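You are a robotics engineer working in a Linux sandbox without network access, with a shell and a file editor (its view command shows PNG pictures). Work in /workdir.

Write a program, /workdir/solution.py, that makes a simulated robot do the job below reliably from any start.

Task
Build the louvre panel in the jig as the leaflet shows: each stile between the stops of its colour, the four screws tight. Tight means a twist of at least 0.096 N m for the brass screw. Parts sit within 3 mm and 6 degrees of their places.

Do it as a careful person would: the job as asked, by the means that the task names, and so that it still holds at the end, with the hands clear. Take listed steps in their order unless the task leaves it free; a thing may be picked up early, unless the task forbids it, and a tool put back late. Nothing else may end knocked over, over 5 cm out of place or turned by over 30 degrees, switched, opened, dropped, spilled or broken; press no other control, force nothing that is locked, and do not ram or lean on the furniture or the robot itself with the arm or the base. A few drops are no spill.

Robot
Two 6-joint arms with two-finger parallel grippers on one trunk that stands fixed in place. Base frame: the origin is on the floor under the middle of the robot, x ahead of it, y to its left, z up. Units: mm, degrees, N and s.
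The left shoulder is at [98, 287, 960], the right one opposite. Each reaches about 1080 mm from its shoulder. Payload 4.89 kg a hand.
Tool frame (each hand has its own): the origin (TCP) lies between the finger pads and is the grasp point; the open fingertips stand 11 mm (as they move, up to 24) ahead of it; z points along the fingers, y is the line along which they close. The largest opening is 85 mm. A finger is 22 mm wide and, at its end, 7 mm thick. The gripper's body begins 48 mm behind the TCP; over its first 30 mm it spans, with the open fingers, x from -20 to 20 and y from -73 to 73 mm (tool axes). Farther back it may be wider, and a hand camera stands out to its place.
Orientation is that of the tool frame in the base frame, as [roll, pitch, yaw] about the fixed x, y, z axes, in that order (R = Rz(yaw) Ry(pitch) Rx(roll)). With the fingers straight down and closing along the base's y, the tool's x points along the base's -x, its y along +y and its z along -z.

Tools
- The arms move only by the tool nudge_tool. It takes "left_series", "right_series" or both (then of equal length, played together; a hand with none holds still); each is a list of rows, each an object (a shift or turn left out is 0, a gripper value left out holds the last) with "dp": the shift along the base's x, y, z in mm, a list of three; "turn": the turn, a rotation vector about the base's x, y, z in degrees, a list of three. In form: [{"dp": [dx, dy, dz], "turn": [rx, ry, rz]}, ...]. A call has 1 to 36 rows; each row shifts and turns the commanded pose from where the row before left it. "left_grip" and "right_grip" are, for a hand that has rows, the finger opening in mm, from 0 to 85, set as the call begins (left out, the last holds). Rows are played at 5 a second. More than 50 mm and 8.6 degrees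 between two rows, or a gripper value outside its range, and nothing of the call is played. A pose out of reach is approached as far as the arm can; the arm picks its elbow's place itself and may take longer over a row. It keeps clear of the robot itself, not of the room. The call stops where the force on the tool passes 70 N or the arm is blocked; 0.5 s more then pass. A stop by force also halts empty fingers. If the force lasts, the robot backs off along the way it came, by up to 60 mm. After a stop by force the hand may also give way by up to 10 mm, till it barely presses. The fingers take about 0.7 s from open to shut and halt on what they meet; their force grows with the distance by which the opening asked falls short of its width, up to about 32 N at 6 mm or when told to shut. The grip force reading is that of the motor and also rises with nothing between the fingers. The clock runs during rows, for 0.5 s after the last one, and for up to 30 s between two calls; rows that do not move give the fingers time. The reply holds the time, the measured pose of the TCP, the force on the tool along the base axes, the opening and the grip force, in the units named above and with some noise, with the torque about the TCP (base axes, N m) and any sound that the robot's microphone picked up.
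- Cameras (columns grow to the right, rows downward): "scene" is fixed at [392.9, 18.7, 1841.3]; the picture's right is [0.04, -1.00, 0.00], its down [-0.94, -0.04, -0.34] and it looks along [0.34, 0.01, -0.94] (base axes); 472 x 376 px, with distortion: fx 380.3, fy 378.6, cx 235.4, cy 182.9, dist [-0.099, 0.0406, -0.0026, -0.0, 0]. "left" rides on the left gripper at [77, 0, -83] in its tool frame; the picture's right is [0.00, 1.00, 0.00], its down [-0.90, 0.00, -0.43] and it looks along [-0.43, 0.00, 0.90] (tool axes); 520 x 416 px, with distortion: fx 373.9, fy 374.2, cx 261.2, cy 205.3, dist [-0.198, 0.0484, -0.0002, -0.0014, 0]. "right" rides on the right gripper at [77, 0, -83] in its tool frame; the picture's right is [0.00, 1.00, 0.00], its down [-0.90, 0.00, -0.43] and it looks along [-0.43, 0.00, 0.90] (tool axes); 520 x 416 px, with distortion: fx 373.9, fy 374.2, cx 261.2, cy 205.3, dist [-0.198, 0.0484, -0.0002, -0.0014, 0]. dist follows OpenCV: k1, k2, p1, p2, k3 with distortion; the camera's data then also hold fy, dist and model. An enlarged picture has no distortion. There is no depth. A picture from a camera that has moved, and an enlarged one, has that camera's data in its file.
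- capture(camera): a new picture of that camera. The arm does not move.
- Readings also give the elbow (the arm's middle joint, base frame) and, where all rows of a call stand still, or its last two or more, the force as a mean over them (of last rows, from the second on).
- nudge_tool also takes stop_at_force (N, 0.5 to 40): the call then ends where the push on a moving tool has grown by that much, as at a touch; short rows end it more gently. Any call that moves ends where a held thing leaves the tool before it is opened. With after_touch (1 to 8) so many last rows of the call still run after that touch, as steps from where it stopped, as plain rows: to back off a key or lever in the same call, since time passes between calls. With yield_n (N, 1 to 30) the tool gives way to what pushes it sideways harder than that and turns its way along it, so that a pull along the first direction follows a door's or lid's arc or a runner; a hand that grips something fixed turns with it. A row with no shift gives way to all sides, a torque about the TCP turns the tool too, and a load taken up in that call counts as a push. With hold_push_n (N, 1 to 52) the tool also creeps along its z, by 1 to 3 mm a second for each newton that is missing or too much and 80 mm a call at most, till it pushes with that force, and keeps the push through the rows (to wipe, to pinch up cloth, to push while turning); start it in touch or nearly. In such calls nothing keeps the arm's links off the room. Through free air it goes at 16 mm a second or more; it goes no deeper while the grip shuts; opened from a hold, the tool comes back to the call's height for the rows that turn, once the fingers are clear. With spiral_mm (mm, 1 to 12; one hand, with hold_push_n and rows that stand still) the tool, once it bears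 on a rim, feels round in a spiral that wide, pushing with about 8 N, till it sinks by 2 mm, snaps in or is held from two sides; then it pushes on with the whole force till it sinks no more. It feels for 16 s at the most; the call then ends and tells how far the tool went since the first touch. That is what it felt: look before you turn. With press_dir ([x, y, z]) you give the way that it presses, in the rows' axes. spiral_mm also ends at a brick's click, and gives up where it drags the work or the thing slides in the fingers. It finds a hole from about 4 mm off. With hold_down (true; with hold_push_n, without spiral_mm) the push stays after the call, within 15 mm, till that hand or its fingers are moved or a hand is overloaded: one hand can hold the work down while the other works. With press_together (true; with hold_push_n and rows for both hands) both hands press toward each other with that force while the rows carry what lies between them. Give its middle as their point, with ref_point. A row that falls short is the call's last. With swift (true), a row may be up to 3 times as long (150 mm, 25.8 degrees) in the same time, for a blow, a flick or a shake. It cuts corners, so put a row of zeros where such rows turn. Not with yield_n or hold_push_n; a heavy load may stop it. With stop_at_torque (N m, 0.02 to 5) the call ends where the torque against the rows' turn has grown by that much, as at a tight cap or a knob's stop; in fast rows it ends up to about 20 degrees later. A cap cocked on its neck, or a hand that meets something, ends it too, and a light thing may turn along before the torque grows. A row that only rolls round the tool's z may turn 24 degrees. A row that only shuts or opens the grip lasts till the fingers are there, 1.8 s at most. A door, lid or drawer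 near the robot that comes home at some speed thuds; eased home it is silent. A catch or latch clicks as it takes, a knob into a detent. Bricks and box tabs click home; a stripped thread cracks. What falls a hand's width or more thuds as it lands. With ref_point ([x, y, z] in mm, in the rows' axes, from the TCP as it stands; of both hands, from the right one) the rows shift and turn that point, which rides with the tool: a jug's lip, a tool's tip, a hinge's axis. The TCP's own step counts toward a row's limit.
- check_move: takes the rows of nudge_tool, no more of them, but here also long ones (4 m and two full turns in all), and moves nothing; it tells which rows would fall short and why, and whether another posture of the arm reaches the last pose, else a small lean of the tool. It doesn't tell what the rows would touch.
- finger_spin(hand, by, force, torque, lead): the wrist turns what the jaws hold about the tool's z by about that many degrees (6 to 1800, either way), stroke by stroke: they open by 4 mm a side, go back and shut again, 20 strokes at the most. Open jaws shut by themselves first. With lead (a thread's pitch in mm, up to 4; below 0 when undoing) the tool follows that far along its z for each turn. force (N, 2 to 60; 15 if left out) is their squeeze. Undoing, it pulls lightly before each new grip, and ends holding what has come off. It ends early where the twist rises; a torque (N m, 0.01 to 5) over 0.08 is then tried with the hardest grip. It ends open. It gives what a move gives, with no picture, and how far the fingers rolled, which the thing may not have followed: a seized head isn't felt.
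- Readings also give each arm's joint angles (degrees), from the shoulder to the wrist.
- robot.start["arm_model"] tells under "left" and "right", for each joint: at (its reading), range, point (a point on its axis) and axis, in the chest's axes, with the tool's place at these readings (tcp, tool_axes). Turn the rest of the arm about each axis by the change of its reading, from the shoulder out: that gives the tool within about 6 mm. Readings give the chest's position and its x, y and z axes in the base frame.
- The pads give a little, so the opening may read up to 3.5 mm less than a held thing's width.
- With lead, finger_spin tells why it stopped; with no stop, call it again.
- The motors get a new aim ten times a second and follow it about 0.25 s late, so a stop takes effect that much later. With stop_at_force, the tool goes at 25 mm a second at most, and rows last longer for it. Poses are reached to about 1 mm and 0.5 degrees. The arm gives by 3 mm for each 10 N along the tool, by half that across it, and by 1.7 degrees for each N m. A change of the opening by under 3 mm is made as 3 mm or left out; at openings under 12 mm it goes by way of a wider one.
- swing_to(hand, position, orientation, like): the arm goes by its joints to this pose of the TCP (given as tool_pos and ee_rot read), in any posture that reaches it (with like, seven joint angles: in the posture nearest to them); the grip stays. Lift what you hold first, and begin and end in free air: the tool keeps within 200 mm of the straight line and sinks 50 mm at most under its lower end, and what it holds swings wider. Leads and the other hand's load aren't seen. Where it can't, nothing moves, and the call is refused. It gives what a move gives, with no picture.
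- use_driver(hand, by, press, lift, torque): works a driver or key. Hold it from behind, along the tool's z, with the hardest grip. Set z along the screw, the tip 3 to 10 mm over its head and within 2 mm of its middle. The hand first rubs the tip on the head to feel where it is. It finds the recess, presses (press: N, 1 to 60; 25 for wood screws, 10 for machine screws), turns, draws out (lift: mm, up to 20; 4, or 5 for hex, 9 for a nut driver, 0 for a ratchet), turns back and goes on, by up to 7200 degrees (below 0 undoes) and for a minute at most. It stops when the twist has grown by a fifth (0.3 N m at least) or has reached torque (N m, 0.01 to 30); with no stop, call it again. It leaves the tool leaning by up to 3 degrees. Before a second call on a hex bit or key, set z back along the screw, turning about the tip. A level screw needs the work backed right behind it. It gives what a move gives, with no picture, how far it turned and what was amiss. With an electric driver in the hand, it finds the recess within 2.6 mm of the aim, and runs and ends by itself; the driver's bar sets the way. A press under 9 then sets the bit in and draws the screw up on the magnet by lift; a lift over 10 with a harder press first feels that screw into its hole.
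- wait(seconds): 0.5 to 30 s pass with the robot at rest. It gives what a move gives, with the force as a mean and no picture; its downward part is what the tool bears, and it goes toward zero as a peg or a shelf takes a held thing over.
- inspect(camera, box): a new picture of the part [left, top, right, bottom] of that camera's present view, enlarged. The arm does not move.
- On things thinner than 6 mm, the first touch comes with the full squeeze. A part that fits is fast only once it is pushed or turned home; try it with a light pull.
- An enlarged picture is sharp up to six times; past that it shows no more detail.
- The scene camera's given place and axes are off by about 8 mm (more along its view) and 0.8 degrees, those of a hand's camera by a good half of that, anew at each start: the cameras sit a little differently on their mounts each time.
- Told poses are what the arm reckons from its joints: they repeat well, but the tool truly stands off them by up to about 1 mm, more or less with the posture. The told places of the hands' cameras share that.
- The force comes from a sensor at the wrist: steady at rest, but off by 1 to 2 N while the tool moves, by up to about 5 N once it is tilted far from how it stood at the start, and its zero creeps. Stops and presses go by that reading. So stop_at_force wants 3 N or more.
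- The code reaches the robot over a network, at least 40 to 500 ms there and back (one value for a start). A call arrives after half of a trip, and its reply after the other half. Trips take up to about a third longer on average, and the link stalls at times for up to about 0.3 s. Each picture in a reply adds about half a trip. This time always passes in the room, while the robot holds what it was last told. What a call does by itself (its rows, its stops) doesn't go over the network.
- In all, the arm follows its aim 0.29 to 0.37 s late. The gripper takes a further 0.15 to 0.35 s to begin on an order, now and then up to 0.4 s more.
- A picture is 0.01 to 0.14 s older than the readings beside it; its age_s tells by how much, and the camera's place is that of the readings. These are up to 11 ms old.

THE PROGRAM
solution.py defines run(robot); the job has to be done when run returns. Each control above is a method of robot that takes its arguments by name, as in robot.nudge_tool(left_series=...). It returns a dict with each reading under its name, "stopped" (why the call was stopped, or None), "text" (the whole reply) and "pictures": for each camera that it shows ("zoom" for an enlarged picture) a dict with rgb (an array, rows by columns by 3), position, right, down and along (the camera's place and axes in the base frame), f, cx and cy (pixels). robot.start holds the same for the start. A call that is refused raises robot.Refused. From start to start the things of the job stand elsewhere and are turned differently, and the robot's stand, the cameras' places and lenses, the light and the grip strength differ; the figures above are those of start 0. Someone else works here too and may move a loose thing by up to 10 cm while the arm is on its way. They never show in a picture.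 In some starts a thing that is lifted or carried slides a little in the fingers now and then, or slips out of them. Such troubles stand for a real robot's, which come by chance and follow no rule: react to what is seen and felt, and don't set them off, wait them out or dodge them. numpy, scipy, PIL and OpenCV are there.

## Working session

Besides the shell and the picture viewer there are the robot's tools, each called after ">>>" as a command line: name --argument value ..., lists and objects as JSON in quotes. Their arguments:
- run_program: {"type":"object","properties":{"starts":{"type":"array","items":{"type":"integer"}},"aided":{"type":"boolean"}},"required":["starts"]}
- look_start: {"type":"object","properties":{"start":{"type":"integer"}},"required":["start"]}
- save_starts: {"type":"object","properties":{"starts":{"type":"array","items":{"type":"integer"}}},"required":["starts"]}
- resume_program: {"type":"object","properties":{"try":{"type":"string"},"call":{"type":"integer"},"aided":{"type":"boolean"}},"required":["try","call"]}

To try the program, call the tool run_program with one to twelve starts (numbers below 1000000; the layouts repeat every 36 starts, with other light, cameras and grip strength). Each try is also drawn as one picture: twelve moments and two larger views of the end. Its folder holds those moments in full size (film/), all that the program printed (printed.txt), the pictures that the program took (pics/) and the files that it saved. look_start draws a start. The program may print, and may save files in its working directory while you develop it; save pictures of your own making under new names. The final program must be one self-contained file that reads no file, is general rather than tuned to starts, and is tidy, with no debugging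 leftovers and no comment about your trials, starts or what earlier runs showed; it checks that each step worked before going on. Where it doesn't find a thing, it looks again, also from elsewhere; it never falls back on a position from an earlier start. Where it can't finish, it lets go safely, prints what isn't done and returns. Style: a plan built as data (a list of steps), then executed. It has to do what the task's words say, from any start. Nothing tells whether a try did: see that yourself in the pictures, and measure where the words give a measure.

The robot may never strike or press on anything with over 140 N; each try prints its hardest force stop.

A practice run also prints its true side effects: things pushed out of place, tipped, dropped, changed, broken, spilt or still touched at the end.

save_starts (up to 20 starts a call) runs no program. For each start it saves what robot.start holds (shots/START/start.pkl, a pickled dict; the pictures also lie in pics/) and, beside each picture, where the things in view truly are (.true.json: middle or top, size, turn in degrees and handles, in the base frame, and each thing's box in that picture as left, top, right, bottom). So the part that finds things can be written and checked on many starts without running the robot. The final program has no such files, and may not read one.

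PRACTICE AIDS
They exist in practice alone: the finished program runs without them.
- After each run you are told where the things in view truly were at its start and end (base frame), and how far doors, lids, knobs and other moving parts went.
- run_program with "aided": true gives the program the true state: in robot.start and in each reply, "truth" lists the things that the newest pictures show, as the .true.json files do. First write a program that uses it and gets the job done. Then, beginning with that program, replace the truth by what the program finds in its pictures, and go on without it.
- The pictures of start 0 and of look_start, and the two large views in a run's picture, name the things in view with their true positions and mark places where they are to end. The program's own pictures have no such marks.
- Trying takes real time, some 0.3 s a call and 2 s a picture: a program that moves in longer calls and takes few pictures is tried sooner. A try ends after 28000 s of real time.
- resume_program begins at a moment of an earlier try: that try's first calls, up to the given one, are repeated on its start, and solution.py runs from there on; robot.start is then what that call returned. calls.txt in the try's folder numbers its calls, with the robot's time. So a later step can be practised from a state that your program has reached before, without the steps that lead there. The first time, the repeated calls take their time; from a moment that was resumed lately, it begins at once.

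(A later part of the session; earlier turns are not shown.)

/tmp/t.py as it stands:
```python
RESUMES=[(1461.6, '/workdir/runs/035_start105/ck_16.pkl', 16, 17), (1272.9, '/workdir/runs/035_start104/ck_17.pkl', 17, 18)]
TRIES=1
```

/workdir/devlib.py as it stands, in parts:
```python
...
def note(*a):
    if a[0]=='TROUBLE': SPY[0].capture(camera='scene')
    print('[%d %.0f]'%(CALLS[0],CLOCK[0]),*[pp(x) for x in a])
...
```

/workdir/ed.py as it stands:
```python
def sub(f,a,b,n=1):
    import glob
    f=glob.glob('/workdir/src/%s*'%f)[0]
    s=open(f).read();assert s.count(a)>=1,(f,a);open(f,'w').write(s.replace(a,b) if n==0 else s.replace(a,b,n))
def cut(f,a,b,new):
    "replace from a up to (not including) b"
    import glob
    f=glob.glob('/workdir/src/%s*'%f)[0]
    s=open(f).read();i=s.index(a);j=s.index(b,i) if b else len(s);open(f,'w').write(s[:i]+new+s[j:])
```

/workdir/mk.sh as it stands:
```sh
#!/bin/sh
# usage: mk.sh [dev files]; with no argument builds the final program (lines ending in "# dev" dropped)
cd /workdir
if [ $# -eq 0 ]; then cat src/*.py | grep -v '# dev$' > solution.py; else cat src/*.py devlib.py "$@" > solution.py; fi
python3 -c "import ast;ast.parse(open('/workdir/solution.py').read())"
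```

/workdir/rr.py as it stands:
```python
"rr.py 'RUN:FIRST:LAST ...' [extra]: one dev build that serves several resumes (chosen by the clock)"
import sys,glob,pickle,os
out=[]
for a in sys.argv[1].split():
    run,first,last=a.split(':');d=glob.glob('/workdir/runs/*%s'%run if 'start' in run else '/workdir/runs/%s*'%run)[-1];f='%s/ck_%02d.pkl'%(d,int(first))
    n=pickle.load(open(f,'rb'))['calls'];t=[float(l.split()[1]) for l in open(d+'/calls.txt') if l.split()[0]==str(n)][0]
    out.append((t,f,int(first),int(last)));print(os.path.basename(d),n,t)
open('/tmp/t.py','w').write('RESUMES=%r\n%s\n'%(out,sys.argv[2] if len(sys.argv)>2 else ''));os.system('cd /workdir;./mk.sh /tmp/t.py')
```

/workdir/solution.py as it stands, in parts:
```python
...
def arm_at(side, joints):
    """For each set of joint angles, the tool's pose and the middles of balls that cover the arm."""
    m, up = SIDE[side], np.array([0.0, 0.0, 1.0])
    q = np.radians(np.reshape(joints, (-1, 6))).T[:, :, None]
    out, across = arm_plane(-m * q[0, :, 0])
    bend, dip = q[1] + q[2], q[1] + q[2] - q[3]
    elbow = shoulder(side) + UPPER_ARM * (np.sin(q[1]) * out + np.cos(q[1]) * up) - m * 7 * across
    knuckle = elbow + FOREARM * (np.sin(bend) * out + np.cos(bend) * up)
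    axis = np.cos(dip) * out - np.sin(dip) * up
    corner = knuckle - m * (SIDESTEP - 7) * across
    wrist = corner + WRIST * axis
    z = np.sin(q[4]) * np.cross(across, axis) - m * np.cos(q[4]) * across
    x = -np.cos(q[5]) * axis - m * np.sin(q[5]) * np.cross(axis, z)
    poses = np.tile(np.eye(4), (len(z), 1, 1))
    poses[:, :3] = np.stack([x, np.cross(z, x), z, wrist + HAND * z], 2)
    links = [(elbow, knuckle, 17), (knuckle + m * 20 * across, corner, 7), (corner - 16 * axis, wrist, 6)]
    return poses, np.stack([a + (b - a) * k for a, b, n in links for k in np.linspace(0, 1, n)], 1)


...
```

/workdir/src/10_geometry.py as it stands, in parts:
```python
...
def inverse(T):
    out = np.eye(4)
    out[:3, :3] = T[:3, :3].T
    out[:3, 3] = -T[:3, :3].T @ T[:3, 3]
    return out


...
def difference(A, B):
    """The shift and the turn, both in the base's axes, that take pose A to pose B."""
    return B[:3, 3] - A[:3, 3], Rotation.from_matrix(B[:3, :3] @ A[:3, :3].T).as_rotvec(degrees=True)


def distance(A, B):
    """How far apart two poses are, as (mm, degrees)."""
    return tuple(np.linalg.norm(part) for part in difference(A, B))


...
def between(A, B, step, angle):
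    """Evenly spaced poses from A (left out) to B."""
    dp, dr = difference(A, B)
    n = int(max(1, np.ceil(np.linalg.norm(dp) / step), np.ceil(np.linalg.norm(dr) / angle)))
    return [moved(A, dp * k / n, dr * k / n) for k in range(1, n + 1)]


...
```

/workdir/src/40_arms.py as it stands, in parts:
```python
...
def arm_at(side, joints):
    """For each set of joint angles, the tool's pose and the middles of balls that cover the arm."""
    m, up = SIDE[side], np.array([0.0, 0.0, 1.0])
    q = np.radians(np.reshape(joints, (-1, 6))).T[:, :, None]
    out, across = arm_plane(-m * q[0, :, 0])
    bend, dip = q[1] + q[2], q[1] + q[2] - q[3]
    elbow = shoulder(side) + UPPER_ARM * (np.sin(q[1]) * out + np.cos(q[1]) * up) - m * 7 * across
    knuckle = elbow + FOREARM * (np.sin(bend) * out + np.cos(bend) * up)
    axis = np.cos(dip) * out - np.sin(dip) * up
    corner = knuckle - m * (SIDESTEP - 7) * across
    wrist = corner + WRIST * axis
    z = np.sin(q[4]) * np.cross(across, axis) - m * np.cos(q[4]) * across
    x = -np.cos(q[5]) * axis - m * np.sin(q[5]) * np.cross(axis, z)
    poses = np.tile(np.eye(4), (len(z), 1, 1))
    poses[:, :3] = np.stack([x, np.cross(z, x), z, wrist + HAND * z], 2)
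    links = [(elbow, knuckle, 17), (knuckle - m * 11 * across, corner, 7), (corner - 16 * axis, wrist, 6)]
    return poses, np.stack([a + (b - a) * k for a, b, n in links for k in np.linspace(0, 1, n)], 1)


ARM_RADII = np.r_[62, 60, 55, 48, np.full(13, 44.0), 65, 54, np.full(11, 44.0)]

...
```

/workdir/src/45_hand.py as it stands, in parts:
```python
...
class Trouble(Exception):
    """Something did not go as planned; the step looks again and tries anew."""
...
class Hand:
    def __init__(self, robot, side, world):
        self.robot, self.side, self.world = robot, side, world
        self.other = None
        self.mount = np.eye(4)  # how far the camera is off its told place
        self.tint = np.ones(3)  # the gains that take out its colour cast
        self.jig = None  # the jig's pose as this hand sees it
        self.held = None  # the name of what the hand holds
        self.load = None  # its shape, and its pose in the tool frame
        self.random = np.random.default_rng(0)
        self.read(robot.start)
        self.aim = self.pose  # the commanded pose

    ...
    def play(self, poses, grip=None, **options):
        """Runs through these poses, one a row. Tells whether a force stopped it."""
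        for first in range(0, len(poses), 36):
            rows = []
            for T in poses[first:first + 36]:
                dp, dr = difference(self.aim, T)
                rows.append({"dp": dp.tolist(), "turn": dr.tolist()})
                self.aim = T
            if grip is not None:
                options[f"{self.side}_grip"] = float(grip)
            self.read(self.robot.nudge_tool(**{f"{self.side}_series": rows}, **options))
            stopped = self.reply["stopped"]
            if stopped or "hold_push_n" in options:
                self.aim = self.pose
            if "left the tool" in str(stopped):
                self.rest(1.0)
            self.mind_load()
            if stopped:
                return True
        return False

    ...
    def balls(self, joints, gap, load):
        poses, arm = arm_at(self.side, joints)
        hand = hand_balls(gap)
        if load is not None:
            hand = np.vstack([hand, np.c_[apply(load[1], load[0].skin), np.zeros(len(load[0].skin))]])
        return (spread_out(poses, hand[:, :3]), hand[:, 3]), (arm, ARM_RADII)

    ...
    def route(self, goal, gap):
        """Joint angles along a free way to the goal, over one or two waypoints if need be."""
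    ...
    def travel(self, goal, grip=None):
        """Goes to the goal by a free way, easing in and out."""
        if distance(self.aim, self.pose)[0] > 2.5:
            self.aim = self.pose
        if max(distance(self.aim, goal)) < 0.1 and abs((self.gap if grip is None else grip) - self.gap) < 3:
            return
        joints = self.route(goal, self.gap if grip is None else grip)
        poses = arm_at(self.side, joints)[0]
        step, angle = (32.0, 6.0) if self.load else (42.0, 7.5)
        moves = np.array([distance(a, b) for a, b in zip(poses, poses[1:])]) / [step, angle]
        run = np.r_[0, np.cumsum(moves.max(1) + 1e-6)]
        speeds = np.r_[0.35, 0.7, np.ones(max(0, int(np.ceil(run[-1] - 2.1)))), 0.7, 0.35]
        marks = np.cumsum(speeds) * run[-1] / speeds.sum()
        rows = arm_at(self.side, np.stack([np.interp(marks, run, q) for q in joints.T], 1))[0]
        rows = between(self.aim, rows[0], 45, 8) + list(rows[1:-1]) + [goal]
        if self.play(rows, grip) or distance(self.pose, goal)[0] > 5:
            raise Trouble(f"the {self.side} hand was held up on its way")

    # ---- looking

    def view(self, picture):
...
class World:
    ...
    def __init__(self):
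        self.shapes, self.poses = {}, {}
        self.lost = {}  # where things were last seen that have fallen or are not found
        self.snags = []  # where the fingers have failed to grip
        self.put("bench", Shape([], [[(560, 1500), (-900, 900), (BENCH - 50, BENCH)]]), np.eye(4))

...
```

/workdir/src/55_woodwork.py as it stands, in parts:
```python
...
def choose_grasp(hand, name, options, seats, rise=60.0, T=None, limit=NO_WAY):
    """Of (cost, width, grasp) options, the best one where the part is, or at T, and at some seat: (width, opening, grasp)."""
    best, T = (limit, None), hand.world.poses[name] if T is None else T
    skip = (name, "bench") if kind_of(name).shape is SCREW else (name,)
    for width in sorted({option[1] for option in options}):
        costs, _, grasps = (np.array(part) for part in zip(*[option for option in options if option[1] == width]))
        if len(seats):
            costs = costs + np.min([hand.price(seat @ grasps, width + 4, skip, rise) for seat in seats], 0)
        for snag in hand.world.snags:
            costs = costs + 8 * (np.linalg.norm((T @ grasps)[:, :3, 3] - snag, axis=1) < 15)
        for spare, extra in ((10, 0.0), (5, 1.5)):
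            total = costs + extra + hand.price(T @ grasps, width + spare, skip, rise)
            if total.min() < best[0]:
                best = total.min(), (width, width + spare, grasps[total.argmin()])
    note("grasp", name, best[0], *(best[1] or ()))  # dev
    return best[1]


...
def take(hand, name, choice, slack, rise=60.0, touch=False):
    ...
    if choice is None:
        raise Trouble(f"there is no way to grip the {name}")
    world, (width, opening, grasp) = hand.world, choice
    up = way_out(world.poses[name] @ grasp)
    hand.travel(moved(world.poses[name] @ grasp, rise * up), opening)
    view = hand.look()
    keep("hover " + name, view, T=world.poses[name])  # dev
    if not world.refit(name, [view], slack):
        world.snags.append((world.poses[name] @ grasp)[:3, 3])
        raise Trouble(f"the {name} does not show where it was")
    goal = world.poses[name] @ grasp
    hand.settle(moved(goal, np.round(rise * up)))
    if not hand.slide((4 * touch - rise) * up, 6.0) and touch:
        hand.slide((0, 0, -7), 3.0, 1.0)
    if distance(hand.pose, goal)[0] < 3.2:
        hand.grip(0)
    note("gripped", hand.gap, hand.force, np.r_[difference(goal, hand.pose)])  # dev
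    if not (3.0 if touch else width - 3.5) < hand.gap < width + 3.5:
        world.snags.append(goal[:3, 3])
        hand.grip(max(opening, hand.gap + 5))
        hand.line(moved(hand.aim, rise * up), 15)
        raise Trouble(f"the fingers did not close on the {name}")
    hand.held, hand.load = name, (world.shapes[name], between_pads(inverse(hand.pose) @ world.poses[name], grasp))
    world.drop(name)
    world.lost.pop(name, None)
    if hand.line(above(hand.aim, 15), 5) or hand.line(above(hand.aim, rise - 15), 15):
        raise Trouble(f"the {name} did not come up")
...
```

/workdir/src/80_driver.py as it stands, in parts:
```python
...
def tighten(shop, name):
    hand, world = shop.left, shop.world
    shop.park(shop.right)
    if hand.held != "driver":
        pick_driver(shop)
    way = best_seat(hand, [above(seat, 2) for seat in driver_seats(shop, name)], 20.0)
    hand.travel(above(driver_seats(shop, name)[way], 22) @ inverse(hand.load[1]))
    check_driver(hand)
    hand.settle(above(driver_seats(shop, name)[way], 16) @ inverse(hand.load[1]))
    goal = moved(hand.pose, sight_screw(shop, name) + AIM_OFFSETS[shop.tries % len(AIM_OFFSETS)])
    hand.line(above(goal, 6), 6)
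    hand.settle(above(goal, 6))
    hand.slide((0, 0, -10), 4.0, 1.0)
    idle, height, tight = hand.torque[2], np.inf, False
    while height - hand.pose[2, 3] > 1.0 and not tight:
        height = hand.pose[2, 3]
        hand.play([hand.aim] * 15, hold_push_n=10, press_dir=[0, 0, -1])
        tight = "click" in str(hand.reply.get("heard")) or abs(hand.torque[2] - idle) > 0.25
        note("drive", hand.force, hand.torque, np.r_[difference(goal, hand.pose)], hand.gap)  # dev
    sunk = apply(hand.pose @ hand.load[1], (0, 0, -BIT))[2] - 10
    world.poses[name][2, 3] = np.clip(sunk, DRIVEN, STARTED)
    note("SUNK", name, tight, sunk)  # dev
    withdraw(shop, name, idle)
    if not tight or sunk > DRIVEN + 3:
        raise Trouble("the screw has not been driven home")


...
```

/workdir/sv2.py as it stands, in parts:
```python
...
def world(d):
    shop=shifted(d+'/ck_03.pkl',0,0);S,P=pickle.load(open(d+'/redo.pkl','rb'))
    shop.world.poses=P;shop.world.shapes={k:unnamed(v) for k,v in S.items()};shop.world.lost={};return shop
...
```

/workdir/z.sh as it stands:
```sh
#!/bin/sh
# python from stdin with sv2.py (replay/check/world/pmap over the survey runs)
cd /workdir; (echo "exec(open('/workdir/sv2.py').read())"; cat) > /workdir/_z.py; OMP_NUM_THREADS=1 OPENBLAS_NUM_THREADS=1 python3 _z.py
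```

```bash
cd /workdir && python3 - <<'E'
from ed import *
sub('40','(knuckle - m * 11 * across, corner, 7)','(knuckle + m * 20 * across, corner, 7)')
sub('40','np.full(13, 44.0), 65, 54, np.full(11, 44.0)]','np.full(13, 44.0), 42, 65, 61, np.full(10, 44.0)]')
sub('45','''        self.random =''','''        self.berth = 0.0  # the extra room that the arm is given once it has brushed against something
        self.random =''')
sub('45','(arm, ARM_RADII)','(arm, ARM_RADII + self.berth)')
sub('45','''        joints = self.route(goal, self.gap if grip is None else grip)
''','''        start, joints = self.aim, self.route(goal, self.gap if grip is None else grip)
''')
sub('45','''        if self.play(rows, grip) or distance(self.pose, goal)[0] > 5:
            raise Trouble(f"the {self.side} hand was held up on its way")''','''        if self.play(rows, grip) or distance(self.pose, goal)[0] > 5:
            reached = np.argmin([sum(distance(self.pose, T)) for T in rows])
            self.aim, back = self.pose, [start, *rows][reached::-1][:4]
            self.play(between(self.aim, back[0], 30, 6) + back[1:])
            raise Trouble(f"the {self.side} hand was held up on its way")''')
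sub('45','''            if "left the tool" in str(stopped):''','''            if "leant on" in self.reply["text"]:
                self.berth = min(self.berth + 5, 15)
                note("LEANT", [key for key in self.reply if "leant" in key], self.pose)  # dev
            if "left the tool" in str(stopped):''')
sub('45','self.snags = []  # where the fingers have failed to grip','self.snags = []  # the tool poses at which the fingers have failed to grip')
sub('55','''            costs = costs + 8 * (np.linalg.norm((T @ grasps)[:, :3, 3] - snag, axis=1) < 15)''','''            off = inverse(snag) @ T @ grasps
            costs = costs + 8 * (np.linalg.norm(off[:, :3, 3], axis=1) < 15) * (1 + (np.trace(off, 0, 1, 2) > 3.95))''')
sub('55','world.snags.append((world.poses[name] @ grasp)[:3, 3])','world.snags.append(world.poses[name] @ grasp)')
sub('55','world.snags.append(goal[:3, 3])','world.snags.append(goal)')
cut('80','    idle, height, tight =','    sunk = ','''    idle, height, clicked = hand.torque[2], np.inf, False
    while height - hand.pose[2, 3] > 0.5 and not clicked and abs(hand.torque[2] - idle) < 0.3:
        height = hand.pose[2, 3]
        hand.play([hand.aim] * 15, hold_push_n=10, press_dir=[0, 0, -1])
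        clicked = "click" in str(hand.reply.get("heard"))
        note("drive", hand.force, hand.torque - (0, 0, idle), np.r_[difference(goal, hand.pose)], hand.gap)  # dev
    tight = clicked or abs(hand.torque[2] - idle) > 0.15
''')
E
grep -n "heard" runs/036*/replies.txt | head -2; python3 rr.py "035_start105:16:25 035_start104:17:25 035_start73:18:25 035_start75:17:25 035_start89:16:25" "TRIES=4"; ./z.sh < sim_d.py
```

```text
035_start105 706 1461.6
035_start104 646 1272.9
035_start73 672 1227.7
035_start75 612 1195.2
035_start89 558 963.5
36 g1 h1 h2 h1 h2
37 g2 h2 h2 h1 h2
38 g1 h1 h1 h1 h2
39 g1 h1 h1 h1 h1
40 g0 h1 h2 h1 h2
41 g1 h2 h2 h1 h2
42 g1 h1 h1 h1 h2
43 g0 h2 h2 h1 h2
44 g2 h1 h1 h1 h2
45 g1 h1 h1 h1 h1
46 g1 h1 h2 h1 h2
47 g2 h1 h1 h1 h2
48 g1 h1 h1 h1 h1
49 g2 h1 h2 h1 h2
50 g0 h1 h2 h1 h2
51 g0 h1 h1 h1 h1
52 g1 h2 h2 h1 h2
53 g0 h1 h2 h1 h2
54 g1 h2 h2 h1 h2
55 g0 h1 h2 h1 h2
56 !0/75g100 !!screw 1:there is no way to grip the screw 1 g2 h1 h2 h1 h2
57 !0/75g100 !!screw 1:there is no way to grip the screw 1 g2 h1 h1 h1 h1
58 g2 h2 h1 h1 h1
59 g1 h1 h1 h1 h1
60 g2 h2 h1 h2 h2
61 g2 h2 h2 h2 h2
62 g2 h2 h1 h1 h2
63 g0 h1 h2 h1 h2
64 g0 h1 h2 h1 h2
65 g2 h1 h1 h1 h2
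66 g1 h1 h1 h1 h1
67 g2 h1 h1 h1 h2
68 g1 h1 h2 h1 h2
69 g2 h1 h2 h1 h2
70 g0 h1 h1 h1 h2
71 g1 h1 h1 h1 h1
```

```bash
cd /workdir && ls && wc -l src/* solution.py
```

```text
_x.py
_y.py
_z.py
ba.py
base.py
c1.pkl
c1.py
c2.py
c3.py
c4.py
c5.py
cal.pkl
cal1.py
dev.py
devlib.py
ed.py
f1.py
f2.py
f3.py
f4.py
l.sh
lying.pkl
m0.pkl
m1.py
m2.py
mk.sh
p.sh
pics
q1.py
q2.py
q3.py
q4.py
q5.py
q6.py
q7.py
q8.py
r.sh
rr.py
runs
sheet.py
shots
show.py
sim_b.py
sim_d.py
solution.py
src
src_ctx5
src_old
start0
sv.py
sv2.py
t1.py
t2.py
t3.py
t4.py
t5.py
t6.py
t7.py
t8.py
t9.py
th.py
th0.pkl
v1.py
v2.py
v3.py
w.sh
x.sh
y.sh
z.sh
    16 src/00_head.py
    90 src/10_geometry.py
   237 src/20_shapes.py
   231 src/30_vision.py
   250 src/35_finding.py
    95 src/40_arms.py
   270 src/45_hand.py
   176 src/50_shop.py
   311 src/55_woodwork.py
   169 src/60_slats.py
   235 src/70_screws.py
   142 src/80_driver.py
    69 src/90_plan.py
  2377 solution.py
  4668 total
```

>>> resume_program --try "035_start105" --call 706 --aided true

```text
start 105: the program ran to its end; ended at 2371 s after 428 calls; force stops 0; side effects: lv tools power is still touched; picture: runs/039_start105/film.png
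truly, at the start (base frame, mm): red-tipped stile middle [919.0, -312.0, 758.0], turned -1.0 degrees; louvre rail middle [803.0, -575.0, 758.0], turned -90.0 degrees; cover bead middle [845.0, -452.0, 754.0], turned -2.0 degrees; blue-tipped stile middle [820.0, -371.0, 758.0], turned -4.0 degrees; louvre rail middle [765.0, -659.0, 758.0], turned 113.0 degrees; cover bead middle [843.0, -514.0, 754.0], turned -2.0 degrees; louvre slat middle [760.0, 270.0, 767.0], turned 27.0 degrees; louvre slat middle [762.0, 238.0, 767.0], turned 27.0 degrees; louvre slat middle [763.0, 206.0, 767.0], turned 27.0 degrees; louvre slat middle [764.0, 174.0, 767.0], turned 27.0 degrees; louvre slat middle [765.0, 142.0, 767.0], turned 27.0 degrees; louvre slat middle [766.0, 110.0, 767.0], turned 27.0 degrees; brass screw middle [1020.0, 277.0, 743.0], turned -179.0 degrees; brass screw middle [904.0, 239.0, 756.0], turned -90.0 degrees; brass screw middle [903.0, 189.0, 756.0], turned -90.0 degrees; brass screw middle [926.0, 95.0, 743.0], turned 102.0 degrees
truly, at the end (base frame, mm): red-tipped stile middle [738.0, -100.0, 770.0], turned -90.0 degrees; louvre rail middle [828.0, 20.0, 770.0], turned -90.0 degrees; cover bead middle [917.0, -100.0, 792.0], turned 90.0 degrees; blue-tipped stile middle [918.0, -100.0, 770.0], turned -90.0 degrees; louvre rail middle [828.0, -220.0, 770.0], turned 90.0 degrees; cover bead middle [739.0, -99.0, 792.0], turned -90.0 degrees; louvre slat middle [828.0, -84.0, 771.0], turned -90.0 degrees; louvre slat middle [828.0, -180.0, 771.0], turned -90.0 degrees; louvre slat middle [828.0, -20.0, 771.0], turned -90.0 degrees; louvre slat middle [828.0, -52.0, 771.0], turned -90.0 degrees; louvre slat middle [828.0, -148.0, 771.0], turned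 -90.0 degrees; louvre slat middle [828.0, -116.0, 771.0], turned -90.0 degrees; brass screw middle [733.0, -170.0, 788.0], turned 73.0 degrees; brass screw middle [923.0, -30.0, 788.0], turned 111.0 degrees; brass screw middle [733.0, -30.0, 788.0], turned 98.0 degrees; electric cross screwdriver middle [838.0, 437.0, 984.0], turned 17.0 degrees
truly, parts that move: way bar (green end pushed in: it drives in; red: o slides from -5 (shut) to 5 (open) mm: 5 at the start, 5 to 5 on the way, 5 at the end; electric cross screwdriver shaft turns from 0 (shut) to 360 (open) degrees: -0 at the start, -7815.7 to -0 on the way, -7815.7 at the end
```

```bash
cd /workdir && cat l.sh w.sh; ./l.sh 039 'DONE|TROUBLE|FAILED|Error|HUNT|LEANT|STOP|SUNK' 200; tail -5 runs/039*/printed.txt | cut -c1-250
```

```text
#!/bin/sh
# l.sh RUN PATTERN [width]: filtered log
for d in $(ls -d /workdir/runs/$1*); do echo "== $(basename $d)"; sed 's/  */ /g;s/\[ /[/g' $d/printed.txt | grep -E "$2" | cut -c1-${3:-140}; done
#!/bin/sh
# w.sh RUN FROM TO [pattern] [width]: log lines between two call numbers
sed 's/  */ /g;s/\[ /[/g' /workdir/runs/$1*/printed.txt | awk -F'[][ ]' -v a=$2 -v b=$3 '/^\[/ && $2>=a && $2<=b' | grep -E "${4:-.}" | cut -c1-${5:-170}
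== 039_start105
[731 1510] DONE 16 stand screw 2 in its hole tries 0 cpu 0.91
[745 1549] LEANT ['the left forearm leant on something, up to 5 N'] <[1010. 273.5 794.5] r[-179.5 -48.6 26.1]>
[750 1555] LEANT ['the left forearm leant on something, up to 4 N'] <[1008.2 272.8 768.2] r[-179.5 -48.6 26.1]>
[751 1558] LEANT ['the left forearm leant on something, up to 4 N'] <[1008.4 272.3 763.4] r[-179.7 -48.6 26.2]>
[804 1669] DONE 17 stand screw 3 in its hole tries 0 cpu 9.12
[839 1748] TROUBLE stand screw 4 in its hole the fingers did not close on the screw 4 None None
[859 1784] TROUBLE stand screw 4 in its hole the left hand finds no place to look from None None
[900 1874] TROUBLE stand screw 4 in its hole the left hand was held up on its way None None
[948 1964] DONE 18 stand screw 4 in its hole tries 3 cpu 37.78
[981 2033] SUNK screw 1 True 787.13
[991 2053] DONE 19 tighten screw 1 tries 0 cpu 39.03
[1007 2087] SUNK screw 2 True 785.84
[1019 2111] DONE 20 tighten screw 2 tries 0 cpu 40.22
[1035 2144] SUNK screw 3 True 786.75
[1047 2166] DONE 21 tighten screw 3 tries 0 cpu 41.11
[1065 2212] SUNK screw 4 True 787.12
[1076 2234] DONE 22 tighten screw 4 tries 0 cpu 44.49
[1087 2259] TROUBLE put the driver back the driver does not go into its place None None
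[1104 2300] TROUBLE put the driver back the driver does not go into its place None None
[1118 2338] TROUBLE put the driver back the driver does not go into its place None None
[1134 2371] TROUBLE put the driver back the driver does not go into its place None None
[1134 2371] FAILED 23 put the driver back
[1132 2369] down True [ 2.1  1.8 -4.1] [-0.26 -0.08 -0.01] [ 0.67 -0.64 58.01 -0.21  0.2  -0.04]
put the driver back: the driver does not go into its place
[1134 2371] TROUBLE put the driver back the driver does not go into its place None None
[1134 2371] FAILED 23 put the driver back
                                                                                                                                                                                                                                                          
```

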